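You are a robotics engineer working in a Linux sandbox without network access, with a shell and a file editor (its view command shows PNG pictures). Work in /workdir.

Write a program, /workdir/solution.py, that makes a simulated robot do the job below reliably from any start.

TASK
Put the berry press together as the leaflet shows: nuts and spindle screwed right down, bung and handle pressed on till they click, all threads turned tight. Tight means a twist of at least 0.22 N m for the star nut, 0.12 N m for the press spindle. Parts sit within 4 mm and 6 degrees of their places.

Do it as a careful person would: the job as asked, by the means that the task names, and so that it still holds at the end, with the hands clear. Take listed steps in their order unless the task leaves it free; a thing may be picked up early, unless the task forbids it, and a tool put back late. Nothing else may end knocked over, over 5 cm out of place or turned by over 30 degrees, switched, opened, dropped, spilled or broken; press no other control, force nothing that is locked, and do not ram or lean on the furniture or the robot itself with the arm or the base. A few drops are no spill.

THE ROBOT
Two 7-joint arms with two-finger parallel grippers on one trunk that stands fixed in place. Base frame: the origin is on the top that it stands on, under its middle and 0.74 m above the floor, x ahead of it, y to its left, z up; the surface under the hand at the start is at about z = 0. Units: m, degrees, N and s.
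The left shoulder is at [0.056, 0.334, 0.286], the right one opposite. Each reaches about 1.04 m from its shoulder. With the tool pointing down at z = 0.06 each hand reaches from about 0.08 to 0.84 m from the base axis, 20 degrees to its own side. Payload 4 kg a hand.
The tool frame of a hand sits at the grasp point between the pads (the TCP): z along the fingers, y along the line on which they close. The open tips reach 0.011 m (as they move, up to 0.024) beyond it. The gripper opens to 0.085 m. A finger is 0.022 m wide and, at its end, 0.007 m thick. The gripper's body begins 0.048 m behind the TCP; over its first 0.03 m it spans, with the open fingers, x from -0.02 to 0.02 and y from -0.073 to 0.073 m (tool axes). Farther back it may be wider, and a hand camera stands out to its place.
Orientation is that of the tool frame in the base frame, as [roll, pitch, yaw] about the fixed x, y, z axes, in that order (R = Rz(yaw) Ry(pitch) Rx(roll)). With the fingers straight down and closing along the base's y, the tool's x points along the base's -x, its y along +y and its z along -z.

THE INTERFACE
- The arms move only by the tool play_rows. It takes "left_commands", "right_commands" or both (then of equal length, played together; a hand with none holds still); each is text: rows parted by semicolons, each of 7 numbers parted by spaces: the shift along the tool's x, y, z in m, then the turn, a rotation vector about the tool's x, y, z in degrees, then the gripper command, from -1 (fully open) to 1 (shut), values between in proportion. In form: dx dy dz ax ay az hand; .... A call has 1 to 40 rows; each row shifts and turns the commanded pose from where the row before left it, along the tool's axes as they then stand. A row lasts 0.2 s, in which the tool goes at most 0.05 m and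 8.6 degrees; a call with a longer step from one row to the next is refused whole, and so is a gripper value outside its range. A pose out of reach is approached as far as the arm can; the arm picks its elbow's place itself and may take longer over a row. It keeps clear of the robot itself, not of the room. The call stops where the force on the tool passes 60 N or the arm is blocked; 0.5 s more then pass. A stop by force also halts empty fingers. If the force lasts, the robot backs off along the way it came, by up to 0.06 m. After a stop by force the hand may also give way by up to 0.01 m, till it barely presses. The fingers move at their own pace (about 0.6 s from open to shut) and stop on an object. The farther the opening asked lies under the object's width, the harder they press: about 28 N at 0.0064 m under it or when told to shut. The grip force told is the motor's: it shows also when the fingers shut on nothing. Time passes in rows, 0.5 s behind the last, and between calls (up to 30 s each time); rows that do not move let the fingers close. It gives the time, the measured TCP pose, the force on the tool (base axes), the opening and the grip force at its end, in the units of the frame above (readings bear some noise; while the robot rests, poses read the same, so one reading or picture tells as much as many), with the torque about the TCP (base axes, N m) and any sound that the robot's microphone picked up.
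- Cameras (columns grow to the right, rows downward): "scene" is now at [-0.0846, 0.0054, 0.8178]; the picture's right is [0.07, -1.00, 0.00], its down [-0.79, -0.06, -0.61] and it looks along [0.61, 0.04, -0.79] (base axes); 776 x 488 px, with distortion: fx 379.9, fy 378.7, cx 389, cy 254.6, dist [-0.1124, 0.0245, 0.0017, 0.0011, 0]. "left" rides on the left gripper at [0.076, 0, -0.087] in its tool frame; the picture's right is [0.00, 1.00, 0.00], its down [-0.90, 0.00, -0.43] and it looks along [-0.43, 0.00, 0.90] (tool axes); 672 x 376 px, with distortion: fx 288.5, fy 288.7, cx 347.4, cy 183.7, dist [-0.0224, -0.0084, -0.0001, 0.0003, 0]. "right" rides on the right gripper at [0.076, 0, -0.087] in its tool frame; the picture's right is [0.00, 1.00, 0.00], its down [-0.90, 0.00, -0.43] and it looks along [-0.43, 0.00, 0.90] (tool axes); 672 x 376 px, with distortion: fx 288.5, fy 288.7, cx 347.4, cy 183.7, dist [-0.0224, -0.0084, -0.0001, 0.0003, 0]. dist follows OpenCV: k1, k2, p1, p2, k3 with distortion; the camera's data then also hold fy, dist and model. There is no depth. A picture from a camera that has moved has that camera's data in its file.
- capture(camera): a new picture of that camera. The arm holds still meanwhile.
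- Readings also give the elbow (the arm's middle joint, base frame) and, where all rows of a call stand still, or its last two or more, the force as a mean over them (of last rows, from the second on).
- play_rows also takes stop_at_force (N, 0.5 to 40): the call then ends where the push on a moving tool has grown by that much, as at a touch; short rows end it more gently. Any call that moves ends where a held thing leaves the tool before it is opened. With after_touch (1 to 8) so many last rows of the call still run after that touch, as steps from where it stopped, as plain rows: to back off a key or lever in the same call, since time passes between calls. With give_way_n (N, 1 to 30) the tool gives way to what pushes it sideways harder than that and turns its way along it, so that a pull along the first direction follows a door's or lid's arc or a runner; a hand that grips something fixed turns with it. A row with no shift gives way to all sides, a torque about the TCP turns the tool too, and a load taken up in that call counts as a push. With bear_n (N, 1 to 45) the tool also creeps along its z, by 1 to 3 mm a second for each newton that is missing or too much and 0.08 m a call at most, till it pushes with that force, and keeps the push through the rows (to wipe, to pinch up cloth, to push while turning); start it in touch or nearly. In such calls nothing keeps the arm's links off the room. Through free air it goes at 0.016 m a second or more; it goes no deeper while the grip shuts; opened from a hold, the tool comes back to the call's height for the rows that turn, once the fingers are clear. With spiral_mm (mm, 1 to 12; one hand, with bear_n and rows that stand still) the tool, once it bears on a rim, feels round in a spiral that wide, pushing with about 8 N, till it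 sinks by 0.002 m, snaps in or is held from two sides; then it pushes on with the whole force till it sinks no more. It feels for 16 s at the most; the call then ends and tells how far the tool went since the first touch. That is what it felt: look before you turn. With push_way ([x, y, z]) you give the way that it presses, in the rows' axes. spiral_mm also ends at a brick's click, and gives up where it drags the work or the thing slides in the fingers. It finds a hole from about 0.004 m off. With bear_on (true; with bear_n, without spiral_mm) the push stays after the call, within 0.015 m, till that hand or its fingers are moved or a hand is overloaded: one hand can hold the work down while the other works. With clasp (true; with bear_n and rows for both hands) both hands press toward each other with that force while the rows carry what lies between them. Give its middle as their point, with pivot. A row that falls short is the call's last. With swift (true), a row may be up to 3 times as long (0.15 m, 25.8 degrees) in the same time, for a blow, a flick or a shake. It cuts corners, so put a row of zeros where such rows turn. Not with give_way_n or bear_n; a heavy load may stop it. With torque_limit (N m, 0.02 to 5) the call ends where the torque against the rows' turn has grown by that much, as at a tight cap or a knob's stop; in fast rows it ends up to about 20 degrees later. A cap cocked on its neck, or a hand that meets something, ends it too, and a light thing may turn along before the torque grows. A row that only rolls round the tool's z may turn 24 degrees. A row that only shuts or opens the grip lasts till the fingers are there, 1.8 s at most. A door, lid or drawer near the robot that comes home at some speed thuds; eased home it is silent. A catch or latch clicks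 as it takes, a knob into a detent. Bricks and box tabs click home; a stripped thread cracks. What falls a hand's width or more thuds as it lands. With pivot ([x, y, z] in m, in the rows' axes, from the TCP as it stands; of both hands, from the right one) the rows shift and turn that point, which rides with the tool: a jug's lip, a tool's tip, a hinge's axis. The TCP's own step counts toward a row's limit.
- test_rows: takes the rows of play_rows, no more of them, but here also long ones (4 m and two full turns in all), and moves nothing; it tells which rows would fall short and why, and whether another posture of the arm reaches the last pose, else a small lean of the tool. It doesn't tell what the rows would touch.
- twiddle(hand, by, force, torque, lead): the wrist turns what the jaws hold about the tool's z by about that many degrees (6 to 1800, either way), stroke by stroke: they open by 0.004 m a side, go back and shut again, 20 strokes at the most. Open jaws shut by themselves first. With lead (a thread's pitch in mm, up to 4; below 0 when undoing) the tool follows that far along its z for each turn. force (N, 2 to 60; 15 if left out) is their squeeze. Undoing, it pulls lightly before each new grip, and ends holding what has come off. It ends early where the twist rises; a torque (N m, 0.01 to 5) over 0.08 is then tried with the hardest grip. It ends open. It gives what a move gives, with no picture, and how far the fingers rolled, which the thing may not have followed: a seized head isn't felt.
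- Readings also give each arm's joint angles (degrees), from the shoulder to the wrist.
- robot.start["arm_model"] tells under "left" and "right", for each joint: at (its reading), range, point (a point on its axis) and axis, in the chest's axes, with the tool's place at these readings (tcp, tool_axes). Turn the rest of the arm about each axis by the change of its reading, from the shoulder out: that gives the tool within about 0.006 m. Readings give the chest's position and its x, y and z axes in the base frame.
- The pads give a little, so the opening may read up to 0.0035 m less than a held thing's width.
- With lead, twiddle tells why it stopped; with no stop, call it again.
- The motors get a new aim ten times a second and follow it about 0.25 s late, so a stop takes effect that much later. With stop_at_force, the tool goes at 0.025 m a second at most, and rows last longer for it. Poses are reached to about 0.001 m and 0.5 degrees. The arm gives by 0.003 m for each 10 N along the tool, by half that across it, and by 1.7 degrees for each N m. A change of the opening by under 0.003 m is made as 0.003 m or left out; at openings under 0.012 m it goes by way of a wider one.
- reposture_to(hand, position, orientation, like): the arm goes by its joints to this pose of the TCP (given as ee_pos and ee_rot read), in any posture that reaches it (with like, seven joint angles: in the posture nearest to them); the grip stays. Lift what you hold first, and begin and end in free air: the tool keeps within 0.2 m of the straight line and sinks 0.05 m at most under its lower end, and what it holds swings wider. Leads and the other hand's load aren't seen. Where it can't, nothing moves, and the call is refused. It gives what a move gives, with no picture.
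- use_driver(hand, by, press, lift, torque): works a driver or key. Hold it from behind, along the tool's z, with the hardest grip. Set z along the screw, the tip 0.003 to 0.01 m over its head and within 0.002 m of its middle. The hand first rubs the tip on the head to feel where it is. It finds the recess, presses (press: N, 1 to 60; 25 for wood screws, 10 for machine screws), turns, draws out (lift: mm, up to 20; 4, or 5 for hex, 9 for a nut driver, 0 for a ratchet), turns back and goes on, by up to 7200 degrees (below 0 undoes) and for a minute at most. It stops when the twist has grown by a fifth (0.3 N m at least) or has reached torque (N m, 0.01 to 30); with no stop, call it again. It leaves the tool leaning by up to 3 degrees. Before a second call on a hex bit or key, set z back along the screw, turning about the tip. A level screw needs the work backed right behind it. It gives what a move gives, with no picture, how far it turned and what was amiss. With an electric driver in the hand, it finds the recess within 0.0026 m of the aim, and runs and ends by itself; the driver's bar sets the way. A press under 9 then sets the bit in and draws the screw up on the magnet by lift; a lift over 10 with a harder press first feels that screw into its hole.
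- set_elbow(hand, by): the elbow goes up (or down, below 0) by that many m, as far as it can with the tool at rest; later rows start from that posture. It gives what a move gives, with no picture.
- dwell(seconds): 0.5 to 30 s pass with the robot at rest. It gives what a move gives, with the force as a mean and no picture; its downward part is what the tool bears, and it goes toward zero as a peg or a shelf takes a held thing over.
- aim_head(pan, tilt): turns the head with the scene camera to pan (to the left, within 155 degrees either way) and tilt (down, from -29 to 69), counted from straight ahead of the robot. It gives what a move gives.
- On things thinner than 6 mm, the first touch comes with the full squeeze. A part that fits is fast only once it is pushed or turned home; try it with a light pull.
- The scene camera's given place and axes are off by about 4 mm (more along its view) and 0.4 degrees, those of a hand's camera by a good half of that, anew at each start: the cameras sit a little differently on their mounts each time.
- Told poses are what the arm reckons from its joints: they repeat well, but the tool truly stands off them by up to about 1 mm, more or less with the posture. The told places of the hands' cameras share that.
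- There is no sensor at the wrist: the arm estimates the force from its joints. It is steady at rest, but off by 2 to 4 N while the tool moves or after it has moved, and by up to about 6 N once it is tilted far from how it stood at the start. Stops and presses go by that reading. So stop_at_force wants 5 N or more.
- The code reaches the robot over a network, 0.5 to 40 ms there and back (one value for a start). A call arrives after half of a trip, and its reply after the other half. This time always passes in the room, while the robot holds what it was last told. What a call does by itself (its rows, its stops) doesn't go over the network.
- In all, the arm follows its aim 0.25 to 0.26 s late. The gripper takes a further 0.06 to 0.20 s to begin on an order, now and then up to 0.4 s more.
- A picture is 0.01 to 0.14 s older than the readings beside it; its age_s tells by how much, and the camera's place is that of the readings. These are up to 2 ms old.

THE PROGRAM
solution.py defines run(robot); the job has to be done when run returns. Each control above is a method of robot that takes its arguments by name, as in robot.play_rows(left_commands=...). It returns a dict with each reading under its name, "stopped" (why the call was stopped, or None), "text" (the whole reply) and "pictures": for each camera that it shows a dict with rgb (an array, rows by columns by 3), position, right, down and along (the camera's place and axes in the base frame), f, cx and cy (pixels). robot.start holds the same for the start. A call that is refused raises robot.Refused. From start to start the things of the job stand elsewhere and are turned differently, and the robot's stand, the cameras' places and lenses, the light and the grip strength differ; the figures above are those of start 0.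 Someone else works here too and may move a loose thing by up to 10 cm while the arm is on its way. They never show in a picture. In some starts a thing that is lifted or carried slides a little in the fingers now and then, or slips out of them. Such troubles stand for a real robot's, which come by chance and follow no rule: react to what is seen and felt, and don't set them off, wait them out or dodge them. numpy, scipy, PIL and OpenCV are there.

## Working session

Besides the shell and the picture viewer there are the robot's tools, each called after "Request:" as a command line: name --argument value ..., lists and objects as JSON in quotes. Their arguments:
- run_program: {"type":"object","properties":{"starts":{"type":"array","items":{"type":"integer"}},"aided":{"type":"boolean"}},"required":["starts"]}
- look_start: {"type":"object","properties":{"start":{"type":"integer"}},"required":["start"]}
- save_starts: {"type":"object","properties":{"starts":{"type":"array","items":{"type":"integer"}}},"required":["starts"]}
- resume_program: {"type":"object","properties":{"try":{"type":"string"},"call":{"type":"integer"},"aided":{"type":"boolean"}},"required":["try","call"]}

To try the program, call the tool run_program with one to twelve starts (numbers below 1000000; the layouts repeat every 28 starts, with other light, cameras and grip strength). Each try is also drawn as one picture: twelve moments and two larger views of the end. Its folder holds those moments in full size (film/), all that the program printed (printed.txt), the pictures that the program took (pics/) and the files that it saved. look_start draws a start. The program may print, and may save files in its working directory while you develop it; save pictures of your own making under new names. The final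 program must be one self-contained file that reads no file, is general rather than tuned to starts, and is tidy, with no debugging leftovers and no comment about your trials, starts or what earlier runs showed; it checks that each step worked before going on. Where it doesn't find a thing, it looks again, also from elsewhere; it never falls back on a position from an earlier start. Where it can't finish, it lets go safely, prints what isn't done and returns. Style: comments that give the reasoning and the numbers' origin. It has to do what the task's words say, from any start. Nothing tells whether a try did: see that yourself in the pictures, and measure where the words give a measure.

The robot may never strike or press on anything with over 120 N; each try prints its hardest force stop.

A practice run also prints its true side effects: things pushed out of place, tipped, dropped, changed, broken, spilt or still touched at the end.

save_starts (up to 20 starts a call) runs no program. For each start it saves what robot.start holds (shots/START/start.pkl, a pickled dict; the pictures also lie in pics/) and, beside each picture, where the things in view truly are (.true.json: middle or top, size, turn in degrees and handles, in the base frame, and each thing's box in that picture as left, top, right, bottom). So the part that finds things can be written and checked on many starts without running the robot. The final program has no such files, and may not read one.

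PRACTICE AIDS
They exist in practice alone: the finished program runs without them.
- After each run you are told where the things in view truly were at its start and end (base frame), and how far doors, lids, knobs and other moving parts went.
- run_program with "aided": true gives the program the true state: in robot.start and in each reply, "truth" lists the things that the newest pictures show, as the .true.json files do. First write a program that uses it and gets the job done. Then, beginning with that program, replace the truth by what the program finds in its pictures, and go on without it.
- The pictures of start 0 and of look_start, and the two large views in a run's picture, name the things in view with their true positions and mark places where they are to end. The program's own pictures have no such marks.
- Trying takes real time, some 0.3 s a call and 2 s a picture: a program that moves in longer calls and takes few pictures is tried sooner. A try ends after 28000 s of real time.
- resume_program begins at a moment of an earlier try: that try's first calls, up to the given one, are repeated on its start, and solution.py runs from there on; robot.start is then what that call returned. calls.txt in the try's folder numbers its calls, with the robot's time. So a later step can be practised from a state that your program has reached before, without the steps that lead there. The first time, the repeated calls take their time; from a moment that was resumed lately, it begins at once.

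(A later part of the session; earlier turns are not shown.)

```bash
cd /workdir && cat src/s1* src/s2*
```

```text
"""Puts the berry press together, in the order of its leaflet.

Every thing has a small solid model. The hand cameras place the models by their edges and colours;
grips, handovers and arm paths are then planned against those models. Each step is checked by feel
(depth, snap, twist) and by a picture, and is tried again if it has failed.
Lengths are metres and angles degrees, except in the models, which are written in millimetres.
"""
import contextlib
import copy
import functools
import itertools
import math

import cv2
import numpy as np
from scipy.sparse.csgraph import dijkstra
from scipy.spatial.transform import Rotation

MM = 0.001
X, Y, Z = EYE = np.eye(3)


# ---------------------------------------------------------------------------------------------------
# Geometry. A pose is a 4 x 4 matrix; most helpers also take stacks of them.

def norm(v):
    return np.linalg.norm(v, axis=-1)


def unit(v):
    v = np.asarray(v, float)
    return v / np.maximum(norm(v), 1e-12)[..., None]


def turn(axis, degrees):
    """Rotation matrices about one unit axis (Rodrigues' formula)."""
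    a, K = np.radians(degrees)[..., None, None], np.cross(EYE, axis)
    return EYE + np.sin(a) * K + (1 - np.cos(a)) * (K @ K)


def pose(R=EYE, p=(0, 0, 0)):
    R, p = np.asarray(R, float), np.asarray(p, float)
    T = np.zeros(np.broadcast_shapes(R.shape[:-2], p.shape[:-1]) + (4, 4))
    T[..., :3, :3], T[..., :3, 3], T[..., 3, 3] = R, p, 1
    return T


def inverse(T):
    back = np.swapaxes(T[..., :3, :3], -1, -2)
    return pose(back, -(back @ T[..., :3, 3:])[..., 0])


def apply(T, points):
    return points @ np.swapaxes(T[..., :3, :3], -1, -2) + T[..., None, :3, 3]


def shifted(T, by):
    return pose(p=by) @ T


def nudge(v):
    """The pose of a shift v[:3] and a rotation vector v[3:] in radians."""
    return pose(Rotation.from_rotvec(v[3:]).as_matrix(), v[:3])


def angle(a, b):
    return np.degrees(np.arccos(np.clip((unit(a) * unit(b)).sum(-1), -1, 1)))


def swing(a, b):
    """The smallest rotation that takes direction a to direction b."""
    axis = np.cross(a, b)
    return turn(unit(axis if norm(axis) > 1e-9 else np.cross(a, (0.6, 0.8, 0))), angle(a, b))


def between(A, B, shares):
    """Poses on the straight line from A to B."""
    way = Rotation.from_matrix(A[:3, :3].T @ B[:3, :3]).as_rotvec()
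    return pose(A[:3, :3] @ Rotation.from_rotvec(np.outer(shares, way)).as_matrix(),
                A[:3, 3] + np.outer(shares, B[:3, 3] - A[:3, 3]))


def ring(count):
    a = np.linspace(0, 2 * np.pi, count, endpoint=False)
    return np.c_[np.cos(a), np.sin(a), np.zeros(count)]


def box(x0, x1, y0, y1):
    return [(x0, y0), (x1, y0), (x1, y1), (x0, y1)]


def bounds(points):
    columns = points.reshape(-1, 3).T.copy()
    return columns.min(1), columns.max(1)


class Solid:
    """A cone frustum (radius r, or r to r1) or a convex prism (outline), from z0 to z1, in mm.

    It may have a round bore; `at` and `axes` place it in its thing. `rims` and `sides` say which of
    its edges show in a picture, and `colour` names its paint (None: bare steel, which mirrors).
    """

    def __init__(self, z0, z1, r=None, r1=None, outline=None, bore=0, at=(0, 0, 0), axes=EYE,
                 rims=(0, 1), sides=True, colour=None):
        self.z, self.bore, self.T = np.array([z0, z1]) * MM, bore * MM, pose(axes, np.array(at) * MM)
        self.rims, self.sides, self.colour, self.round = rims, sides, colour, outline is None
        if self.round:
            self.r = np.array([r, r1 or r]) * MM
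        else:
            self.corners = np.c_[outline, np.zeros(len(outline))] * MM
            self.normals = unit(np.cross(np.roll(self.corners, -1, 0) - self.corners, Z))
            self.normals *= np.sign((self.corners[0] - self.corners.mean(0)) @ self.normals[0])
            self.offsets = (self.normals * self.corners).sum(1)

    def moved(self, T):
        solid = copy.copy(self)
        solid.T = T @ self.T
        return solid

    def distance(self, points):
        """Signed distance of points from the surface, below 0 inside."""
        p = (points - self.T[:3, 3]) @ self.T[:3, :3]
        z, radius = p[..., 2], np.hypot(p[..., 0], p[..., 1])
        if self.round:
            side = radius - np.interp(z, self.z, self.r)
        else:
            side = np.max([p @ normal - offset for normal, offset in zip(self.normals, self.offsets)], 0)
        if self.bore:
            side = np.maximum(side, self.bore - radius)
        end = np.maximum(self.z[0] - z, z - self.z[1])
        return np.where((side > 0) & (end > 0), np.hypot(side, end), np.maximum(side, end))

    @staticmethod
    def line(a, b, step):
        count = max(1, round(norm(b - a) / step))
        return a + np.outer((np.arange(count) + 0.5) / count, b - a), np.tile(unit(b - a), (count, 1))

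    @staticmethod
    def circle(r, z, step):
        spokes = ring(max(12, round(2 * np.pi * r / step)))
        return spokes * r + z * Z, np.cross(Z, spokes)

    def rim(self, z, step):
        if self.round:
            return [self.circle(np.interp(z, self.z, self.r), z, step)]
        corners = self.corners + z * Z
        return [self.line(a, b, step) for a, b in zip(corners, np.roll(corners, -1, 0))]

    def edges(self, eye, step):
        """Points on the rims and on the contour as seen from `eye`, and the edges' directions there."""
        found = [(np.zeros((0, 3)), np.zeros((0, 3)))]
        for z in self.z[list(self.rims)]:
            found += self.rim(z, step) + ([self.circle(self.bore, z, step)] if self.bore else [])
        eye = (eye - self.T[:3, 3]) @ self.T[:3, :3] * (1, 1, 0)
        if self.sides and self.round and norm(eye) > 1.2 * self.r[0]:
            grazing = math.degrees(math.acos(self.r[0] / norm(eye)))
            for spoke in turn(Z, (-grazing, grazing)) @ unit(eye):
                found.append(self.line(*(np.outer(self.r, spoke) + np.outer(self.z, Z)), step))
        elif self.sides and not self.round:
            facing = self.normals @ eye > self.offsets
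            for corner in self.corners[facing != np.roll(facing, 1)]:
                found.append(self.line(*(corner + np.outer(self.z, Z)), step))
        points, directions = map(np.concatenate, zip(*found))
        return apply(self.T, points), directions @ self.T[:3, :3].T

    def surface(self, step):
        """Points about `step` apart all over the outside, and in a bore that a finger can enter."""
        layers = []
        for z in np.linspace(*self.z, math.ceil(np.ptp(self.z) / step) + 1):
            layers += [points for points, _ in self.rim(z, step)] + ([] if self.round else [self.corners + z * Z])
            layers += [self.circle(self.bore, z, step)[0]] if self.bore > 0.02 else []
        low, high = bounds(np.concatenate(layers))
        spans = (np.linspace(a, b, math.ceil((b - a) / step) + 1)[1:-1] for a, b in zip(low[:2], high[:2]))
        ends = apply(self.T, np.array(list(itertools.product(*spans, self.z))).reshape(-1, 3))
        return np.r_[apply(self.T, np.concatenate(layers)), ends[self.distance(ends) < 1e-6]]


class Shape:
    """A union of solids. `step` (mm) is the spacing of its edge points."""

    def __init__(self, solids, step=2):
        self.solids, self.step = solids, step * MM
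        surfaces = [solid.surface(max(0.006, 2 * self.step)) for solid in solids]
        self.points, self.bounds = np.concatenate(surfaces), [bounds(points) for points in surfaces]
        self.low, self.high = bounds(self.points)
        self.middle, self.size = (self.low + self.high) / 2, norm(self.high - self.low)

    def distance(self, points, far=1.0):
        """Signed distance of points from the shape; those beyond `far` just get that value."""
        within = np.abs(points - self.middle) < self.high - self.middle + far
        near = within[..., 0] & within[..., 1] & within[..., 2]
        result = np.full(near.shape, far)
        if near.any():
            points = points[near]
            low, high = bounds(points)
            result[near] = np.min([result[near]] + [solid.distance(points) for solid, (a, b) in zip(self.solids, self.bounds)
                                                    if min(*(high - a), *(b - low)) > -far], 0)
        return result

    def hides(self, points, eye, margin=-0.2 * MM):
        """Whether the shape, grown by `margin`, stands between points and the eye. Rays are probed for 0.4 m."""
        reach = np.r_[0, np.geomspace(1, 40, 20), 47:400:7] * MM
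        reach = np.minimum(reach, norm(eye - points)[:, None] - 0.03)  # the camera's own housing doesn't count
        rays = points[:, None] + unit(eye - points)[:, None] * reach[..., None]
        return (self.distance(rays, 2 * abs(margin)) < margin).any(1)

    def edges(self, eye):
        """The edge points that show from `eye`, and the edges' directions there."""
        points, directions = map(np.concatenate, zip(*[s.edges(eye, self.step) for s in self.solids]))
        shown = ~self.hides(points, eye)
        return points[shown], directions[shown]


# ---------------------------------------------------------------------------------------------------
# The things. Each is drawn as it sits in the finished press, with its origin in the middle of its
# underside. The sizes are measured from close pictures.

ACROSS = np.c_[Y, Z, X]  # axes of a solid that is drawn in the y-z plane and runs along x
ROUND = turn(Z, np.arange(0, 360, 10))
HALF_TURN = turn(Z, (0, 180))


class Kind:
    """What is known of a sort of thing beforehand.

    spins: the turns about its z that leave it unchanged; reversible: it may also be turned end over end.
    rests: the tilts about its x at which it can lie. grain: the spacing, in mm, of the places tried in a search.
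    clear: the support (see there) that it gets in good pictures; mirroring and rounded edges lower it.
    holds: where it can be pinched, each as a line's two ends, the direction of closing and the width, in mm.
    """

    def __init__(self, solids, spins=EYE[None], reversible=False, rests=(0,), grain=3, step=2, colour=None,
                 clear=0.5, holds=()):
        self.shape, self.spins, self.rests, self.grain = Shape(solids, step), spins, rests, grain * MM
        self.colour, self.clear, self.holds = colour, clear, holds
        self.symmetries = pose(spins)
        if reversible:
            self.symmetries = np.r_[self.symmetries, self.symmetries @ pose(turn(X, 180), Z * self.shape.high[2])]
        painted = np.concatenate([s.surface(self.shape.size / 25) for s in solids if s.colour == colour])
        self.painted = painted[np.linspace(0, len(painted) - 1, 41).astype(int)].clip(min=(-1, -1, 0))

    def lying(self, R):
        """The poses with rotations R that have the middle over the origin and the lowest point at z = 0."""
        shift = -(R @ self.shape.middle)
        shift[..., 2] = -(R[..., 2, :] @ self.shape.points.clip(min=(-1, -1, 0)).T).min(-1)
        return pose(R, shift)

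    def attitudes(self):
        """Every rest at every heading, so close that the ends move by two grains; those that look alike once."""
        headings = turn(Z, np.linspace(0, 360, 4 * math.ceil(np.pi * self.shape.size / self.grain / 8), endpoint=False))
        kept = np.zeros((0, 3, 3))
        for R in (headings @ turn(X, self.rests)[:, None]).reshape(-1, 3, 3):
            if len(self.spins) == len(ROUND):
                alike = angle((R @ self.symmetries[:, :3, 2:3])[:, None, :, 0], kept[:, :, 2]) < 1
            else:
                alike = np.einsum("sij,kij->sk", R @ self.symmetries[:, :3, :3], kept) > 2.9997
            if not alike.any():
                kept = np.r_[kept, R[None]]
        return self.lying(kept)


def upright(z0, z1, width, y=0):
    """A hold along the z axis, or beside it."""
    return (0, y, z0), (0, y, z1), Y, width


ROD = 0.085  # the rods stand this far to either side of the tub's middle
OUTLET = np.array([0, -0.077, 0])
TABLE = Kind([Solid(-500, 0, outline=box(-2000, 2000, -2000, 2000))], step=500)
# A board is drawn on into the table, so that a thing sunk in it is plainly inside.
BOARD = Kind([Solid(-20, 9, outline=box(-150, 150, -145, 145), rims=(1,), sides=False, colour="green")], HALF_TURN,
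             grain=12, step=10, colour="green")
BASE = Kind([Solid(0, 17, outline=[(107, 71), (-107, 71), (-107, -50), (-30, -94), (30, -94), (107, -50)], colour="red"),
             Solid(18, 42, 65.2, bore=61.4), Solid(18, 22, 62, rims=(), sides=False),
             Solid(18, 41.6, 13, bore=5.9, at=OUTLET / MM),
             Solid(88, 110, 5, at=(0, 0, 26), axes=turn(X, 90), rims=(1,)),  # the spout
             *(Solid(18, 177, 4.8, at=(side * ROD / MM, 0, 0)) for side in (1, -1))], grain=8, step=4, colour="red")
LEAFLET = Kind([Solid(-210, 210, outline=[(-93, 5), (-89, 3), (61, 263), (57, 265)], axes=ACROSS, colour="grey"),
                Solid(0, 4, outline=box(-210, 210, -96, 96), rims=(1,), colour="grey"),
                Solid(-130, 130, outline=[(-85, 5), (60, 5), (46, 225), (44, 225)], axes=ACROSS, rims=(), sides=False)],
               grain=14, step=12, colour="grey")
TALL_HOLDER = Kind([Solid(0, 30, 15, bore=6.5, colour="wood")], ROUND, colour="wood", clear=0.6)
LOW_HOLDER = Kind([Solid(0, 13, 13, bore=6.5, colour="wood")], ROUND, colour="wood", clear=0.6)
PEG = Kind([Solid(0, 32, 5)], ROUND)  # a sleeve stands on one

BUNG = Kind([Solid(0, 14, 5.2, 6, colour="yellow"), Solid(14, 17, 9.2, colour="yellow"), Solid(17, 36, 7.9, colour="yellow")],
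            ROUND, rests=(94, 0, 180), grain=2.5, step=1.5, colour="yellow", clear=0.32,
            holds=[upright(18, 36, 16), upright(0, 13, 12), ((-5, 0, 18), (5, 0, 18), Z, 36)])
PLATE = Kind([Solid(0, 6, 58.3, colour="grey"), Solid(6, 10, 42, 39.6, colour="grey"), Solid(10, 30, 11, colour="grey")],
             ROUND, rests=(0, 153), grain=5, step=3, colour="grey", clear=0.7,
             holds=[upright(11, 30, 22), ((44, 0, 3), (58, 0, 3), Z, 6)])
BASKET = Kind([Solid(0, 85, 50.8, bore=43.2, colour="wood"), Solid(10, 22, 52, bore=50), Solid(63, 75, 52, bore=50)],
              ROUND, reversible=True, rests=(0, 90), grain=4, step=3, colour="wood", clear=0.43,
              holds=[upright(56, 85, 10.4, y=47)])
RAM = Kind([Solid(0, 10, 41.5, colour="wood"), Solid(10, 91, 12, colour="wood")], ROUND, rests=(0, 110), grain=4, step=3,
           colour="wood", clear=0.65, holds=[upright(30, 91, 24)])
SLEEVE = Kind([Solid(0, 132, 9.5, bore=5.4)], ROUND, reversible=True, rests=(90, 0), clear=0.55, holds=[upright(50, 132, 19)])
YOKE = Kind([Solid(0, 15.5, outline=box(-102, 102, -15, 15), colour="red"), Solid(16, 22, 13, bore=6.1),
             *(Solid(0, 15.6, 5.5, at=(side * ROD / MM, 0, 0), sides=False) for side in (1, -1))],  # the holes' rims
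            HALF_TURN, rests=(0, 90, 180), grain=5, step=3, colour="red", clear=0.68,
            holds=[((-45, 0, 8), (45, 0, 8), Y, 30), ((20, 0, 8), (60, 0, 8), Z, 16)])
NUT = Kind([Solid(0, 8, 10, bore=4.3, colour="grey"), Solid(8, 22, outline=18.2 * ring(6)[:, :2], bore=4.1, colour="grey")],
           turn(Z, np.arange(0, 360, 60)), rests=(0, 52, 90, 180), step=1.5, colour="grey", clear=0.53,
           holds=[upright(8, 22, 32), ((-8, 0, 11), (8, 0, 11), Z, 22), ((0, 0, 8), (0, 0, 22), X, 36.4)])
SPINDLE = Kind([Solid(0, 60, 5.5, colour="grey"), Solid(60, 76, 14.4, colour="grey"), Solid(76, 92, 4.6, colour="grey")],
               ROUND, rests=(82, 0), step=1.5, colour="grey", clear=0.32, holds=[upright(60, 76, 29), upright(15, 58, 12)])
HANDLE = Kind([Solid(0, 14, 11.7, bore=5.2, rims=(0,), colour="grey"), Solid(14, 24, 11.7, rims=(1,), colour="grey"),
               *(Solid(a, b, r, at=(0, 0, 14), axes=ACROSS, rims=rims, colour="grey")
                 for a, b, r, rims in ((-38, 38, 4.8, ()), (-52, -38, 7.7, (0, 1)), (38, 52, 7.7, (0, 1))))],
              HALF_TURN, rests=(0, 180, 90, 45, 135), grain=4, step=1.5, colour="grey", clear=0.43,
              holds=[*(((0, 0, 8), (0, 0, 24), way, 24) for way in turn(Z, (0, -25, 25)) @ Y),
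                     ((0, 0, 0), (0, 0, 8), X, 24),
                     *(((38, 0, 14), (52, 0, 14), way, 16) for way in turn(X, range(0, 180, 10)) @ Y)])
```

```bash
cd /workdir && cat src/s3* src/s4*
```

```text
# ---------------------------------------------------------------------------------------------------
# The robot's own shape and kinematics.

OPEN = 0.085
SPARE = 0.011  # the fingers open this much wider than a part
DOWN = np.diag([-1.0, 1.0, -1.0])  # fingers straight down, camera looking along the base's x
# The hand camera's nominal mount, as the task gives it: 25.5 degrees off the fingers' direction.
MOUNT = pose(turn(Y, -25.47) @ turn(Z, 90), (0.0757, 0, -0.0867))


def tip(gap):
    """How far the finger tips reach past the TCP: they swing on 57 mm links, 11 mm open to 24 mm shut."""
    return math.sqrt(0.057 ** 2 - (gap / 2 - 0.0055) ** 2) - 0.033


@functools.lru_cache(None)
def gripper(gap_mm):
    """The hand at an opening, in the tool frame: (the two fingers, all that is behind them)."""
    half, end = gap_mm / 2, tip(gap_mm * MM) / MM
    knuckle = np.interp(gap_mm, (0, 85), (62, 69)), np.interp(gap_mm, (0, 85), (-64, -87))
    pad = [(half, end), (half + 7, end), (half + 7, end - 37.5), (half, end - 37.5)]
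    finger = box(half + 7, half + 14, end - 45, end - 6)
    links = [(half + 3, end - 39), (half + 15, end - 35), (half + 32, end - 47), knuckle, (38, -93), (5, -80)]
    fingers = [Solid(-11, 11, outline=np.multiply(o, (s, 1)), axes=ACROSS) for o in (pad, finger) for s in (1, -1)]
    body = [Solid(-19.5, 19.5, outline=np.multiply(links, (s, 1)), axes=ACROSS) for s in (1, -1)]
    body += [Solid(-70, -48, outline=box(-20, 20, -20, 20)), Solid(-140, -70, 40), Solid(-260, -140, 47),
             Solid(-105, -70, outline=box(40, 94, -16, 16)),  # the camera
             Solid(-115, -80, outline=box(-60, -35, -17, 17)), Solid(-170, -140, outline=box(30, 75, -47, 47))]
    return Shape(fingers, 2), Shape(body, 6)


def hand_at(gap):
    return gripper(round(min(max(gap, 0), OPEN) / MM))


class Arm:
    """Kinematics of one 7-joint arm, for stacks of postures."""

    RADIUS = 0.06  # of the links at their thickest, the joints

    def __init__(self, start, side):
        model, chest = start["arm_model"][side], np.array(start["chest position"])
        self.at, self.range = np.array(model["at"]), np.array(model["range"])
        self.pivots, self.axes = np.array(model["point"]) + chest, unit(model["axis"])
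        self.tool = pose(Rotation.from_matrix(np.array(model["tool_axes"]).T).as_matrix(), model["tcp"] + chest)
        # With all joints at 0 the arm stands straight up: that gives its lengths and each joint's sense.
        places, tools, axes = (v[0] for v in self.forward(np.zeros((1, 7))))
        self.shoulder = np.r_[places[0, :2], places[1, 2]]
        self.upper, self.fore, self.hand = np.diff(np.r_[places[1::2, 2], tools[2, 3]])
        self.sense = np.sign([axis @ way for axis, way in zip(axes, (Z, Y, Z, Y, Z, Y, Z))])
        self.upright, self.outward = tools[:3, :3], np.sign(self.shoulder[1])

    def forward(self, q):
        """The joints' places, the tool's pose and the joints' axes."""
        T, places, axes = np.tile(np.eye(4), (len(q), 1, 1)), [], []
        for pivot, axis, change in zip(self.pivots, self.axes, (q - self.at).T):
            places.append(T[:, :3, :3] @ pivot + T[:, :3, 3])
            axes.append(T[:, :3, :3] @ axis)
            R = turn(axis, change)
            T = T @ pose(R, pivot - R @ pivot)
        return np.stack(places, 1), T @ self.tool, np.stack(axes, 1)

    def ideal(self, T, swivel, flip):
        """Joint angles of an arm without sideways offsets. Swivel 0 is elbow up, above 0 it goes outward."""
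        wrist = T[:, :3, 3] - self.hand * T[:, :3, 2] - self.shoulder
        span, way = norm(wrist), unit(wrist)
        bend = np.degrees(np.arccos(np.clip(
            (span ** 2 - self.upper ** 2 - self.fore ** 2) / (2 * self.upper * self.fore), -1, 1)))
        along = np.minimum((self.upper ** 2 - self.fore ** 2 + span ** 2) / (2 * span), self.upper - 1e-6)
        up, a = unit(Z - way * way[:, 2:]), np.radians(swivel)[:, None]
        elbow = along[:, None] * way + np.sqrt(self.upper ** 2 - along ** 2)[:, None] * (
            np.cos(a) * up + np.sin(a) * np.cross(up, way) * self.outward)

        def bearing(v):
            return np.degrees(np.arctan2(v[:, 1], v[:, 0]))

        pan, lift = bearing(elbow), angle(elbow, Z)
        R = turn(Z, pan) @ turn(Y, lift)
        roll = bearing(np.einsum("nji,nj->ni", R, wrist - elbow))
        W = np.swapaxes(R @ turn(Z, roll) @ turn(Y, bend), 1, 2) @ T[:, :3, :3] @ self.upright.T
        return np.c_[pan, lift, roll, bend, bearing(W[:, :, 2] * flip[:, None]), angle(W[:, :, 2], Z) * flip,
                     bearing(W[:, 2] * (-1, 1, 1) * flip[:, None])] * self.sense

    def solve(self, T, swivel, flip):
        """Joint angles for poses. A second pass makes up for the real links' offsets of a few mm."""
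        miss = T[:, :3, 3] - self.forward(self.ideal(T, swivel, flip))[1][:, :3, 3]
        return self.ideal(shifted(T, miss), swivel, flip)

    def strain(self, q):
        """A cost that grows near the joints' ends and the stretched elbow; infinite within 8 degrees of them."""
        room = np.minimum(q - self.range[:, 0], self.range[:, 1] - q)
        return np.where(room.min(-1) < 8, np.inf, (np.maximum(0, 35 - room) ** 2).sum(-1) / 10)

    def postures(self, T):
        """For each pose a choice of postures, and a cost of each that favours a high elbow and a bent wrist."""
        swivel = np.array([-15, 5, 25, 45, 65])
        q = self.solve(np.repeat(T, 5, 0), np.tile(swivel, len(T)), np.ones(5 * len(T))).reshape(len(T), 5, 7)
        return q, self.strain(q) + 1.5 * np.abs(swivel - 10) + 4 * np.maximum(0, 25 - np.abs(q[..., 5]))

    def follow(self, q, T):
        """The postures at poses T if the arm goes there from posture q with its elbow kept as it is."""
        _, elbow, wrist = self.forward(q[None])[0][0, 1::2] - self.shoulder
        way = unit(wrist)
        up = unit(Z - way * way[2])
        swivel = math.degrees(math.atan2(elbow @ np.cross(up, way) * self.outward, elbow @ up))
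        return self.solve(T, np.full(len(T), swivel), np.full(len(T), np.sign(q[5] * self.sense[5])))

    def spine(self, q):
        """Points along the upper arm (but for the shoulder, which stays where it is), the forearm and the wrist."""
        shoulder, elbow, wrist, flange = np.moveaxis(self.forward(q)[0][:, (1, 3, 5, 6), None], 1, 0)
        share = np.linspace(0.125, 1, 8)[:, None]
        return np.concatenate([shoulder + share[2:] * (elbow - shoulder), elbow + share * (wrist - elbow),
                               wrist + share[2:6:2] * (flange - wrist)], 1)


# ---------------------------------------------------------------------------------------------------
# Seeing.

# Paints as (ln R/G, ln B/G), which doesn't change with the brightness. Glare turns red into pink.
PAINTS = {"green": [(0.0, -0.2)], "grey": [(0.11, -0.11)], "wood": [(0.24, -0.36), (0.38, -0.46), (0.5, -0.6)],
          "red": [(0.33, -0.1), (0.6, -0.13), (1.0, -0.2)], "yellow": [(0.33, -0.9), (0.37, -1.3)]}


def sample(image, uv):
    """The image's values at pixel places, interpolated; 0 outside."""
    places = uv.reshape(-1, 2).astype(np.float32)
    rows = np.resize(places, (len(places) // 1024 + 1, 1024, 2))  # remap takes no more than 32767 rows
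    values = cv2.remap(image, rows, None, cv2.INTER_LINEAR)
    return values.reshape((-1,) + image.shape[2:])[:len(places)].reshape(uv.shape[:-1] + image.shape[2:])


class View:
    """One picture, freed of its lens distortion, and where it was taken."""

    def __init__(self, picture, hand=None):
        # cx and cy count from the first pixel's corner, OpenCV from its middle.
        self.K = np.array([[picture["f"], 0, picture["cx"] - 0.5], [0, picture["fy"], picture["cy"] - 0.5], [0, 0, 1]])
        size = picture["rgb"].shape[1::-1]
        maps = cv2.initUndistortRectifyMap(self.K, np.array(picture["dist"], float), None, self.K, size, cv2.CV_32FC1)
        self.rgb = cv2.remap(picture["rgb"], *maps, cv2.INTER_CUBIC, borderMode=cv2.BORDER_REPLICATE)
        self.hand, self.own, self.cache = hand, [], {}
        self.free = np.zeros(size[::-1], np.uint8)  # the pixels that aren't taken up by the hand itself
        self.free[2:-2, 2:-2] = 1
        if hand is None:
            axes = Rotation.from_matrix(np.c_[picture["right"], picture["down"], picture["along"]])
            self.tool = pose(axes.as_matrix(), picture["position"])
            return
        self.tool = hand.T
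        self.own = hand.shapes()
        for solid in (s for shape, _ in self.own for s in shape.solids):
            local = apply(inverse(hand.mount), solid.surface(0.02))
            if local[:, 2].min() > 0.01:
                cv2.fillConvexPoly(self.free, cv2.convexHull(self.pixels(local).astype(np.int32)), 0)
        self.free = cv2.erode(self.free, np.ones((5, 5), np.uint8))

    @property
    def T(self):
        return self.tool @ self.hand.mount if self.hand else self.tool

    def pixels(self, local):
        """Where points given in the camera's frame show."""
        return local[..., :2] / np.maximum(local[..., 2:], 1e-3) * self.K.diagonal()[:2] + self.K[:2, 2]

    def project(self, points):
        return self.pixels(apply(inverse(self.T), points))

    def across(self, local, directions):
        """Unit vectors in the picture at right angles to edges given in the camera's frame."""
        return unit(self.pixels(local + 1e-4 * directions) - self.pixels(local))[..., ::-1] * (-1, 1)

    def cached(self, key, make):
        if key not in self.cache:
            self.cache[key] = make()
        return self.cache[key]

    @property
    def tone(self):
        """The picture with its shadows lifted a little, since the fingers and several parts are black."""
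        return self.cached("tone", lambda: cv2.GaussianBlur(255 * (self.rgb / np.float32(255)) ** 0.7, (0, 0), 0.6))

    def grain(self, blur):
        """Per pixel (cos 2a, sin 2a, free) of the gradient's direction a, fading to 0 where there is no edge."""
        def make():
            dx, dy = (cv2.Sobel(self.tone, cv2.CV_32F, *order) / 8 for order in ((1, 0), (0, 1)))
            xx, yy, xy = (cv2.GaussianBlur((a * b).sum(2), (0, 0), blur) for a, b in ((dx, dx), (dy, dy), (dx, dy)))
            total = xx + yy + 25 / math.sqrt(blur)  # the picture's noise gives about a fifth of this
            return np.dstack([(xx - yy) / total, 2 * xy / total, np.ones_like(xx)]) * self.free[..., None]
        return self.cached(("grain", blur), make)

    def paint(self, colour):
        """Per pixel, how likely it has that paint."""
        def make():
            logs = np.log(cv2.GaussianBlur(self.rgb.astype(np.float32), (0, 0), 0.8) + 2)
            u, v = logs[..., 0] - logs[..., 1], logs[..., 2] - logs[..., 1]
            odds = {name: sum(((u - a) ** 2 + (v - b) ** 2 + 0.004) ** -3 for a, b in shades)
                    for name, shades in PAINTS.items()}
            return odds[colour] / sum(odds.values()) * self.free
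        return self.cached(colour, make)

    def nearest_edges(self, uv, across, reach):
        """For each place, how far along `across` the likeliest edge lies (px), and a weight for it."""
        offsets = np.arange(-2 * reach - 2, 2 * reach + 3) / 2
        along = across[:, ::-1] * (-1, 1)
        strips = (uv[:, None, None] + across[:, None, None] * offsets[:, None, None]
                  + along[:, None, None] * np.array([-1.5, -0.5, 0.5, 1.5])[:, None])
        profile = sample(self.tone, strips).mean(2)
        slope = norm(profile[:, 2:] - profile[:, :-2])
        before, here, after = slope[:, :-2], slope[:, 1:-1], slope[:, 2:]
        merit = (here >= before) * (here > after) * here / (here + 15) * np.exp(-0.5 * (offsets[2:-2] / (0.6 * reach)) ** 2)
        best = np.arange(len(uv)), merit.argmax(1)
        before, here, after = before[best], here[best], after[best]
        vertex = np.clip(0.25 * (before - after) / np.minimum(before - 2 * here + after, -1e-6), -0.25, 0.25)
        return offsets[2:-2][best[1]] + vertex, (merit[best] > 0) * here ** 2 / (here ** 2 + 100)

    def edges(self, shape, T, others=()):
        """The edges of a shape at pose T that this picture shows, in the shape's frame."""
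        points, directions = shape.edges(apply(inverse(T), self.T[:3, 3])[0])
        uv = self.project(apply(T, points))
        shown, own = ((uv > 6) & (uv < np.subtract(self.free.shape[::-1], 7))).all(1), self.own
        if norm(apply(T, shape.middle)[0] - self.tool[:3, 3]) > shape.size / 2 + 0.03:  # it lies beyond the fingers
            shown, own = shown & (sample(self.free, uv) > 0), []
        for other, at in [*own, *others]:
            local = inverse(at)
            shown[shown] = ~other.hides(apply(local @ T, points[shown]), apply(local, self.T[:3, 3])[0], 1.0 * MM)
        return points[shown], directions[shown]


def align(sights, spread, start=np.zeros(6), reaches=(6, 4, 3, 2, 2)):
    """The small shift and turn (see nudge) that lays model edges on those of the pictures.

    A sight is (view, A, points, directions), where A takes the nudged points into the camera's frame.
    `spread` is the error expected beforehand in each of the six. Edges are sought ever closer (`reaches`, px).
    """
    v = np.array(start, float)
    for reach in reaches:
        rows, wanted, weights = [np.zeros((0, 6))], [[]], [[]]
        for view, A, points, directions in (s for s in sights if len(s[2])):
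            moved = apply(nudge(v), points)
            local = apply(A, moved)
            uv, across = view.pixels(local), view.across(local, directions @ (A @ nudge(v))[:3, :3].T)
            offset, weight = view.nearest_edges(uv, across, reach)
            pull = across * view.K.diagonal()[:2] / local[:, 2:]
            pull = np.c_[pull, -(pull * local[:, :2]).sum(1) / local[:, 2]] @ A[:3, :3]
            rows.append(np.c_[pull, np.cross(moved - v[:3], pull)])
            wanted.append(offset)
            weights.append(weight / max(4, len(weight) / 40))  # the points of an edge share their errors
        J, wanted, weights = map(np.concatenate, (rows, wanted, weights))
        change = np.zeros(6)
        for scale in (1.0, 0.4, 0.3, 0.3):  # Cauchy weights leave out stray edges
            w = weights / (1 + ((wanted - J @ change) / (scale * reach)) ** 2)
            change = np.linalg.solve(J.T * w @ J + np.diag(spread ** -2.0), J.T * w @ wanted - v / spread ** 2)
        v += change
    return v


def spread_of(shift_mm, turn_degrees):
    return np.r_[np.broadcast_to(shift_mm, 3) * MM, np.radians(np.broadcast_to(turn_degrees, 3))]


def refine(shape, T, views, spread, others=(), reaches=(6, 4, 3, 2, 2), frame=None):
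    """The pose near T that fits the pictures best. `spread` counts in `frame`, else level about the shape's middle."""
    frame = pose(p=apply(T, shape.middle)[0]) if frame is None else frame
    inner, sights = inverse(frame) @ T, []
    for view in views:
        points, directions = view.edges(shape, T, others)
        sights.append((view, inverse(view.T) @ frame, apply(inner, points), directions @ inner[:3, :3].T))
    return frame @ nudge(align(sights, spread, reaches=reaches)) @ inner


def agreement(grain, across):
    """1 where the picture has an edge that runs as the model's does, 0 on plain or cluttered ground."""
    return grain[..., 0] * (across[..., 0] ** 2 - across[..., 1] ** 2) + grain[..., 1] * 2 * across.prod(-1)


def balance(offsets, across):
    """Weights for edge points that favour rare directions, so that one long straight edge proves little."""
    outward = across * np.sign((offsets * across).sum(1))[:, None]
    crowd = np.exp(8 * (outward @ outward.T - 1)).sum(1) ** -0.7
    return crowd / crowd.mean()


def paint_factor(kind, T, views):
    """For poses T, 1 where most of the thing's body shows its paint, down to 0.2 where none does."""
    if not kind.colour:
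        return np.ones(T.shape[:-2])
    places = [view.project(apply(T, kind.painted)) for view in views]
    painted = sum(sample(view.paint(kind.colour), uv).sum(-1) for view, uv in zip(views, places))
    seen = sum(sample(view.free, uv).sum(-1) for view, uv in zip(views, places))
    return np.minimum(1, 0.2 + 1.3 * (painted + 1) / (seen + 2))


def support(thing, T, views, others=()):
    """How well the pictures bear out a thing at pose T: about 1 where it is, and under 0.5 elsewhere."""
    total, counts = 0.0, []
    for view in views:
        points, directions = view.edges(thing.shape, T, others)
        counts.append(len(points))
        if len(points):
            A = inverse(view.T) @ T
            local = apply(A, points)
            uv, across = view.pixels(local), view.across(local, directions @ A[:3, :3].T)
            offset, _ = view.nearest_edges(uv, across, 2)
            found = agreement(sample(view.grain(0.8), uv + across * offset[:, None]), across) / (1 + (offset / 1.2) ** 4)
            total += found @ balance(uv - uv.mean(0), across)
    count = max(sum(counts), 1.6 * max(counts) * (len(views) > 1)) + 20  # one picture out of several proves less
    return total / count * paint_factor(thing.kind, T, views) / thing.kind.clear


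# Directions spread evenly over the sphere, about 13 degrees apart, for which outlines are kept.
_height = np.linspace(-0.996, 0.996, 240)
BEARINGS = np.einsum("nij,nj->ni", turn(Z, 137.508 * np.arange(240)), np.outer(np.sqrt(1 - _height ** 2), X) + np.outer(_height, Z))


@functools.lru_cache(None)
def outline(kind, bearing):
    """48 of the edge points that show from one of the BEARINGS, with their directions."""
    shape, way = kind.shape, BEARINGS[bearing]
    edges = np.stack(shape.edges(shape.middle + way * max(0.35, 2 * shape.size)))
    share = balance(edges[0] - shape.middle, unit(np.cross(edges[1], way))).cumsum()
    return edges[:, np.searchsorted(share, (np.arange(48) + 0.5) / 48 * share[-1])]


def candidates(kind, views, spots, attitudes, count):
    """The poses, some mm or a turn apart, whose outline fits the pictures best with the thing on one of `spots`."""
    shape, found = kind.shape, []
    cells = np.floor(spots[:, :2] / max(0.06, 8 * kind.grain))
    for cell in np.unique(cells, axis=0):
        here = spots[(cells == cell).all(1)]
        total, seen = 0, 20.0 * len(views)  # so that what shows in few of the pictures counts for less
        for view in views:
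            A = inverse(view.T) @ shifted(attitudes, here.mean(0))
            bearings = (inverse(A)[:, :3, 3] - shape.middle) @ BEARINGS.T
            points, directions = np.stack([outline(kind, b) for b in bearings.argmax(1)], 1)
            local = apply(A, points)
            across = view.across(local, directions @ np.swapaxes(A[:, :3, :3], 1, 2))
            moves = (here - here.mean(0)) @ view.T[:3, :3]
            blur = round(0.45 * kind.grain * view.K[0, 0] / norm(local.mean((0, 1))))
            grain = sample(view.grain(min(max(blur, 1), 5)), view.pixels(local + moves[:, None, None]))
            total, seen = total + agreement(grain, across).sum(-1), seen + grain[..., 2].sum(-1)
        scores = total / seen
        i, j = np.unravel_index(np.argsort(-scores, axis=None)[:300], scores.shape)
        poses = shifted(attitudes[j], here[i])
        found += zip(scores[i, j] * paint_factor(kind, poses, views), poses)
    kept = []
    for score, T in sorted(found, key=lambda f: -f[0]):
        if len(kept) < count and all(apart(kind, T, other) > 3 * kind.grain for other in kept):
            kept.append(T)
    return kept


def apart(kind, A, B):
    """How far the thing's corners move between two poses, its symmetries aside."""
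    corners = np.array(list(itertools.product(*zip(kind.shape.low, kind.shape.high))))
    return norm(apply(A @ kind.symmetries, corners) - apply(B, corners)).max(1).min()


def pad_edges():
    """The edges of the open pads that their own camera sees, in the tool frame (measured from its pictures)."""
    lines = [((8.9, 43.7, 12), (8.9, 48.7, 12)), ((7.2, 42.7, 12), (-6.8, 42.7, 12)),
             ((-10.6, 42.7, 2), (-10.6, 42.7, -21)), ((11, 44.7, -25.3), (11, 48.7, -25.3)),
             ((11, 49.7, 2), (11, 49.7, -23))]
    found = [Solid.line(*(np.array(ends) * (1, side, 1) * MM), 1.2 * MM) for ends in lines for side in (1, -1)]
    return [np.concatenate(part) for part in zip(*found)]


def fit_mount(views, things=()):
    """Where a hand's camera truly sits: by the open pads in its pictures, and by things whose places are known."""
    mount, (points, directions) = views[0].hand.mount, pad_edges()
    A, start = inverse(MOUNT), np.zeros(6)
    if things:
        change = inverse(mount) @ MOUNT
        start = np.r_[change[:3, 3], Rotation.from_matrix(change[:3, :3]).as_rotvec()]
    points, directions = apply(A, points), directions @ A[:3, :3].T
    if not things:  # the camera may be some mm off, which is more than the edges lie apart
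        shifts = np.mgrid[-5:5.1:0.5, -5:5.1:0.5, -4:4.1:2].reshape(3, -1).T * MM
        uv, across = views[0].pixels(points + shifts[:, None]), views[0].across(points, directions)
        slope = norm(sum(sample(view.tone, uv + across) - sample(view.tone, uv - across) for view in views)) / len(views)
        start[:3] = shifts[(slope / (slope + 20)).sum(1).argmax()]
    sights = [(view, np.eye(4), points, directions) for view in views]
    for view, thing in itertools.product(views, things):
        points, directions = view.edges(thing.shape, thing.T)
        B = A @ inverse(view.tool) @ thing.T
        sights.append((view, np.eye(4), apply(B, points), directions @ B[:3, :3].T))
    return MOUNT @ inverse(nudge(align(sights, spread_of(2, 0.25), start, (3, 2, 2))))
```

```bash
cd /workdir && cat src/s5*
```

```text
# ---------------------------------------------------------------------------------------------------
# The room as far as it is known, and a hand that moves in it.

class Trouble(Exception):
    """A step has failed, but may be tried again."""


class Missing(Exception):
    """There is no use in trying again."""


class Thing:
    def __init__(self, name, kind, T=None):
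        self.name, self.kind, self.shape = name, kind, kind.shape
        self.T = T  # its pose while it is known to lie somewhere

    def distance(self, points, far):
        return self.shape.distance(apply(inverse(self.T), points), far)

    def middle(self):
        return apply(self.T, self.shape.middle)[0]


class Part(Thing):
    """A thing that is to be fitted to the press, over the point `place` (mm) of its base.

    The heights (mm) are those of its underside, found by touch: `seat` when it is home, `touch` where a light push
    takes it, `entry` where it would stand if it missed its hole or rod. `lean` is how far from upright the hand may
    be. A screw has a `lead` (mm a turn) and is tightened to `twist` (N m); a push fit `snaps`.
    """

    def __init__(self, name, kind, press, place, seat, touch, entry, lean=30, lead=0, twist=0, snaps=False):
        super().__init__(name, kind)
        self.press, self.seat = press, pose(p=np.array([*place, seat]) * MM)
        self.touch, self.entry = (touch - seat) * MM, (entry - seat) * MM
        self.lean, self.lead, self.twist, self.snaps = lean, lead, twist, snaps
        self.last = None  # where it was last known to be
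        self.tried = []  # the hands and their orientations with which it has been grasped

    def above(self):
        """How far over its seat it clears the whole press."""
        return self.press.shape.high[2] + 0.02 - self.seat[2, 3]

    def offset(self, T):
        """How far a pose is from the seat: sideways, upward, and in degrees of tilt."""
        poses = inverse(self.press.T @ self.seat) @ T @ self.kind.symmetries
        nearest = poses[poses[:, 2, 2].argmax()]
        return norm(nearest[:2, 3]), nearest[2, 3], angle(nearest[:3, 2], Z)


class Room:
    """The known things. Off the work area other furniture may stand, so the arms stay high there."""

    FAR = 0.03  # clearances are not told apart beyond this
    HIGH = 0.52  # taller than kitchen utensils on a neighbouring table
    LEVEL = -0.001  # the table's height as the cameras see it

    def __init__(self):
        self.ground, self.things, self.hands = [Thing("table", TABLE, pose(p=Z * self.LEVEL))], [], []
        self.unknown = 0.27  # the height up to which things may stand that aren't found yet: the leaflet's at first
        self.area = Solid(-1e3, 1e3, outline=box(-300, 950, -680, 680))

    def placed(self, but=()):
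        return [thing for thing in self.ground + self.things if thing.T is not None and thing not in but]

    def in_sight(self, *but):
        """What may hide a thing from a camera, as (shape, pose)."""
        return [(thing.shape, thing.T) for thing in self.placed([*but, *self.ground])]

    def gap(self, points, far, things):
        """Distance of points from the nearest of the things, up to `far`."""
        result = np.full(points.shape[:-1], far)
        low, high = bounds(points) if points.size else (0, 0)
        for thing in things:
            if norm(thing.middle() - thing.middle().clip(low, high)) < thing.shape.size / 2 + far:
                result = np.minimum(result, thing.distance(points, far))
        return result

    def bears(self, thing, T):
        """Whether a thing could lie at T: on something, and not in anything."""
        points = apply(T, thing.shape.points)
        if thing.kind is BOARD:
            return all(other.distance(points, 0.01).min() > -0.006 for other in self.placed([thing, self.ground[0]])
                       if other.kind is BOARD)
        gaps = self.gap(points, 0.01, self.placed([thing]))
        return abs(gaps.min()) < 0.0045 and (gaps[points[:, 2] > points[:, 2].min() + 0.005] < 0.0005).mean() < 0.2

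    def mark_area(self):
        """The work area: round the things and the shoulders, with 0.17 m to spare for a hand."""
        points = [apply(thing.T, thing.shape.points[::10]) for thing in self.placed(self.ground[:1])]
        points = np.concatenate(points + [hand.arm.shoulder + np.r_[0.18 * ring(8), [0.4 * X]] for hand in self.hands])
        points = cv2.convexHull(points[:, :2].astype(np.float32)) + 0.17 * ring(8)[:, :2]
        hull = cv2.convexHull(points.reshape(-1, 2).astype(np.float32))
        self.area = Solid(-1e3, 1e3, outline=cv2.approxPolyDP(hull, 0.01, True)[:, 0] / MM)

    def distance(self, points, far, but=()):
        outside = np.maximum(-self.area.distance(points), points[..., 2] - self.HIGH)
        return np.min([outside, points[..., 2] - self.unknown, self.gap(points, far, self.placed(but))], 0)


def rows_along(path):
    """The rows of shifts and turns that lead from each of the poses to the next."""
    steps = inverse(path[:-1]) @ path[1:]
    return np.c_[steps[:, :3, 3], Rotation.from_matrix(steps[:, :3, :3]).as_rotvec(degrees=True)]


class Hand:
    def __init__(self, robot, room, side):
        self.robot, self.room, self.side, self.arm = robot, room, side, Arm(robot.start, side)
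        self.mount = MOUNT  # refined by calibrate()
        self.load = self.grip = self.hold = None  # the part in the fingers, how it was taken, its pose in the tool frame
        self.other = None  # the other hand
        self.snapped = False  # whether a snap has been heard since this was last cleared
        self.opening = OPEN  # as commanded
        self.read(robot.start)
        self.aim = self.T  # the commanded pose, from which rows count
        room.hands.append(self)

    def read(self, reply):
        turned = Rotation.from_euler("xyz", reply[self.side + "_ee_rot"], degrees=True).as_matrix()
        self.T, self.q = pose(turned, reply[self.side + "_ee_pos"]), np.array(reply[self.side + "_joint angles"])
        self.gap = reply[self.side + "_finger_gap"]

    def call(self, control, **arguments):
        try:
            reply = getattr(self.robot, control)(**arguments)
        except self.robot.Refused as refusal:
            raise Trouble(f"the {self.side} arm refuses: {refusal}") from None
        for hand in self.room.hands:
            hand.read(reply)
        self.snapped |= any(line.startswith("heard") and ("snap" in line or "click" in line)
                            for line in reply["text"].splitlines())
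        return reply

    # Clearance

    def supposed(self, T, q, gap, other=None):
        """This hand as it would be, empty, at another pose and posture, and beside `other`."""
        hand = copy.copy(self)
        hand.T, hand.q, hand.gap, hand.load, hand.other = T, q, gap, None, other
        return hand

    def distance(self, points, far):
        """Distance of points from this hand, its arm and what it holds."""
        local = apply(inverse(self.T), points)
        found = [shape.distance(local, far) for shape in hand_at(self.gap)]
        if self.load:
            found.append(self.load.shape.distance(apply(inverse(self.hold), local), far))
        spine = self.arm.spine(self.q[None])[0]
        squares = (points ** 2).sum(-1)[..., None] - 2 * points @ spine.T + (spine ** 2).sum(1)
        return np.min(found + [np.sqrt(squares.min(-1).clip(0)) - Arm.RADIUS], 0)

    def clearance(self, T, q, gap, carried=None, but=(), alone=False):
        """The room left at tool poses T with postures q. `carried` are points held in the tool frame.

        The gripper's body and the arm are known less well than the fingers and get 4 and 10 mm more.
        """
        fingers, body = hand_at(gap)
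        near = fingers.points if carried is None else np.r_[fingers.points, carried]
        result = np.full(len(T), Room.FAR)
        for points, spare in ((apply(T, near), 0), (apply(T, body.points), 0.004),
                              (self.arm.spine(q), Arm.RADIUS + 0.01)):
            found = self.room.distance(points, Room.FAR + spare, but)
            if not alone:
                found = np.minimum(found, self.other.distance(points, Room.FAR + spare + 0.01) - 0.01)
            result = np.minimum(result, found.min(1) - spare)
        return result

    def carried(self):
        return apply(self.hold, self.load.shape.points) if self.load else None

    def along(self, q, T):
        """The postures at poses T, passed in turn from posture q; None if a joint runs out on the way."""
        postures = self.arm.follow(q, T)
        smooth = np.abs(np.diff(np.r_[q[None], postures], axis=0)).max() < 70
        return postures if smooth and np.isfinite(self.arm.strain(postures)).all() else None

    def ranked(self, T, extra):
        """Those of the poses that the arm can take, the easiest first: (cost with `extra`, index, posture)."""
        if not len(T):
            return []
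        q, cost = self.arm.postures(T)
        way = np.abs(q - self.q)
        cost = cost + 0.2 * way.max(-1) + 0.05 * way.sum(-1) + np.reshape(extra, (-1, 1))
        best = cost.argmin(1)
        cost = cost.min(1)
        return [(cost[i], i, q[i, best[i]]) for i in np.argsort(cost) if np.isfinite(cost[i])]

    # Moves

    def play(self, rows, **options):
        """Plays rows of shifts and turns with the present grip, and stops at the first call that is cut short."""
        grip = 1 - 2 * self.opening / OPEN
        for first in range(0, len(rows), 40):
            text = "; ".join(" ".join(f"{v:.5f}" for v in (*row, grip)) for row in rows[first:first + 40])
            reply = self.call("play_rows", **{self.side + "_commands": text}, **options)
            if reply["stopped"] or "bear_n" in options:
                self.aim = self.T
                break
        self.check_load()
        return reply

    def check_load(self):
        if self.load and self.gap < 0.002:  # the thinnest thing held, the plate's rim, is 6 mm
            self.load.last, self.load = (self.T @ self.hold)[:3, 3], None
            raise Trouble("it has left the fingers")

    def glide(self, goal, step=0.03, **options):
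        """Goes to a pose in a straight line."""
        change = inverse(self.aim) @ goal
        degrees = math.degrees(Rotation.from_matrix(change[:3, :3]).magnitude())
        count = max(1, math.ceil(norm(change[:3, 3]) / step), math.ceil(degrees / 6))
        path, self.aim = between(self.aim, goal, np.linspace(0, 1, count + 1)), goal
        return self.play(rows_along(path), **options)

    def set_gap(self, gap):
        self.opening = min(gap, OPEN)
        self.play(np.zeros((1, 6)))

    def close_on(self, part, grip):
        """Shuts the fingers, and takes the part as held if they stop at its width. Corners sink up to 5 mm into the pads."""
        self.set_gap(0)
        if not -0.006 < self.gap - grip.width < 0.004:
            raise Trouble(f"the fingers have closed to {self.gap / MM:.0f} mm, not {grip.width / MM:.0f}")
        self.load, self.grip, self.hold, part.T = part, grip, inverse(grip.T), None

    def let_go(self, width):
        self.load = None
        self.set_gap(width + SPARE)

    def twiddle(self, degrees, twist, lead):
        reply = self.call("twiddle", hand=self.side, by=float(degrees), force=15, torque=twist, lead=lead)
        self.aim, self.opening = self.T, self.gap
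        return reply

    def free(self, a, b):
        """Whether the joints' straight way between two postures is free: by 20 mm, or less near an end that has less."""
        q = np.linspace(a, b, max(5, math.ceil(np.abs(b - a).max() / 4)))
        T = self.arm.forward(q)[1]
        p, room = T[:, :3, 3], self.clearance(T, q, self.gap, self.carried())
        wanted = np.minimum(room[0] + 0.1 * norm(p - p[0]), room[-1] + 0.1 * norm(p - p[-1])) - 0.003
        return (room > np.minimum(wanted, 0.02)).all()

    def stops(self, goal, q):
        """Postures in free air to go by: over and behind either end, at home, and anywhere high up."""
        found, wrist = [], (self.q[6] + q[6]) / 2
        for T, posture in (self.T, self.q), (goal, q):
            ways = np.array([Z, -T[:3, 2], unit((self.arm.shoulder - T[:3, 3]) * (1, 1, 0))])
            moves = np.array([(7, 0, 0), (17, 0, 0), (0, 8, 0), (10, 10, 0), (12, 0, 10), (25, 0, 15)]) / 100 @ ways
            found.append(self.arm.follow(posture, shifted(T, moves)))
        places = np.mgrid[0.3:0.71:0.2, -0.4:0.41:0.2, 0.25:0.46:0.2].reshape(3, -1).T
        high = np.r_[self.arm.postures(pose(DOWN, places))[0][:, 1], [self.home(wrist)[1]]]
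        high[:, 6] = wrist
        found = np.concatenate(found + [high])
        found = found[np.isfinite(self.arm.strain(found))]
        return found[self.clearance(self.arm.forward(found)[1], found, self.gap, self.carried()) > 0.01]

    def route(self, goal, q):
        """The shortest chain of postures with free ways between them, from the present one to q; or None."""
        if self.free(self.q, q):
            return np.array([self.q, q])
        nodes, checked = np.r_[[self.q], self.stops(goal, q), [q]], set()
        lengths = np.abs(nodes[:, None] - nodes).max(-1) + 15  # a stop takes as long as 15 degrees do
        while len(checked) < 200:  # only the legs of what would be the best chain are checked
            _, before = dijkstra(lengths, indices=0, return_predecessors=True)
            chain = [len(nodes) - 1]
            while chain[0] > 0:
                chain.insert(0, before[chain[0]])
            if chain[0] < 0:
                break
            leg = next((leg for leg in zip(chain, chain[1:]) if leg not in checked), None)
            if leg is None:
                return nodes[chain]
            checked.add(leg)
            if not self.free(*nodes[list(leg)]):
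                lengths[leg] = np.inf
        return None

    def reposture(self, T, q, halvings=2):
        """One move by the joints. What the arm refuses as a whole, it takes in halves."""
        angles = Rotation.from_matrix(T[:3, :3]).as_euler("xyz", degrees=True)
        try:
            reply = self.call("reposture_to", hand=self.side, position=T[:3, 3].tolist(), orientation=angles.tolist(),
                              like=q.tolist())
        except Trouble:
            if not halvings:
                raise
            halfway = (self.q + q) / 2
            self.reposture(self.arm.forward(halfway[None])[1][0], halfway, halvings - 1)
            return self.reposture(T, q, halvings - 1)
        self.aim = self.T if reply["stopped"] else T
        self.check_load()
        if reply["stopped"]:
            raise Trouble(f"the {self.side} arm was stopped: {reply['stopped']}")

    def travel(self, goal, q):
        """Goes to a pose round whatever is in the way, in pieces so short that the arm keeps to the checked path."""
        chain = self.route(goal, q)
        if chain is None:
            raise Trouble(f"the {self.side} arm finds no free way")
        postures = np.concatenate([np.linspace(a, b, math.ceil(np.abs(b - a)[:6].max() / 50 + 1e-6) + 1)[1:]
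                                   for a, b in zip(chain, chain[1:])])
        for T, posture in zip([*self.arm.forward(postures)[1][:-1], goal], postures):
            self.reposture(T, posture)

    def home(self, wrist):
        """A high pose on the arm's own side, out of the other's way, with the last joint at `wrist`."""
        q = np.array([[-22, 8, 0, 50, 0, 97, wrist]])
        return self.arm.forward(q)[1][0], q[0]

    def park(self):
        T, q = self.home(np.clip(self.q[6], -100, 100))
        if norm(T[:3, 3] - self.T[:3, 3]) > 0.02:
            self.travel(T, q)

    def get_room(self):
        """Has the other hand park; if this one is in its way, this one goes first."""
        try:
            self.other.park()
        except Trouble:
            self.park()
            self.other.park()

    def shapes(self):
        return [(shape, self.T) for shape in hand_at(self.gap)]

    # Pictures

    def picture(self):
        self.call("dwell", seconds=0.5)  # the arm still creeps for a moment after a move
        self.check_load()
        self.aim = self.T  # moves that count from the pose of the picture share its error, which so drops out
        return View(self.robot.capture(camera=self.side)["pictures"][self.side], self)

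    def look(self, target, distance, earlier=(), axis=-Z, off=25):
        """A picture of a point from about that far, or None. It is taken from a side that the earlier pictures
        lack, and if possible `off` degrees off the direction `axis`."""
        heading, slant, scale = np.array(list(itertools.product(range(0, 360, 20), range(15, 91, 15), (1, 1.3, 1.7)))).T
        # The point is put 8 degrees over the picture's middle, clear of the fingers.
        sight = np.einsum("nij,j->ni", turn(Z, heading) @ turn(Y, -slant), -Z)
        R, eyes = turn(Z, heading) @ turn(Y, 25.5 - 8 - slant) @ DOWN, target - sight * (distance * scale)[:, None]
        T = pose(R, eyes - R @ MOUNT[:3, 3])
        rays = np.linspace(target - sight * 0.05, eyes, 20, axis=1)
        hidden = np.minimum(self.room.gap(rays, 0.01, self.room.placed()), self.other.distance(rays, 0.01)).min(1) < 0.005
        cost = 150 * (scale - 1) + np.abs(angle(sight, axis) - off) ** 2 / 15 + 100 * hidden
        for view in earlier:
            cost = cost + 4 * np.maximum(0, 40 - angle(sight, target - view.T[:3, 3]))
        roomy = (option for option in self.ranked(T, cost)
                 if self.clearance(T[option[1]][None], option[2][None], self.gap)[0] > 0.02)
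        for _, i, q in itertools.islice(roomy, 4):
            with contextlib.suppress(Trouble):
                self.travel(T[i], q)
                return self.picture()
        return None
```

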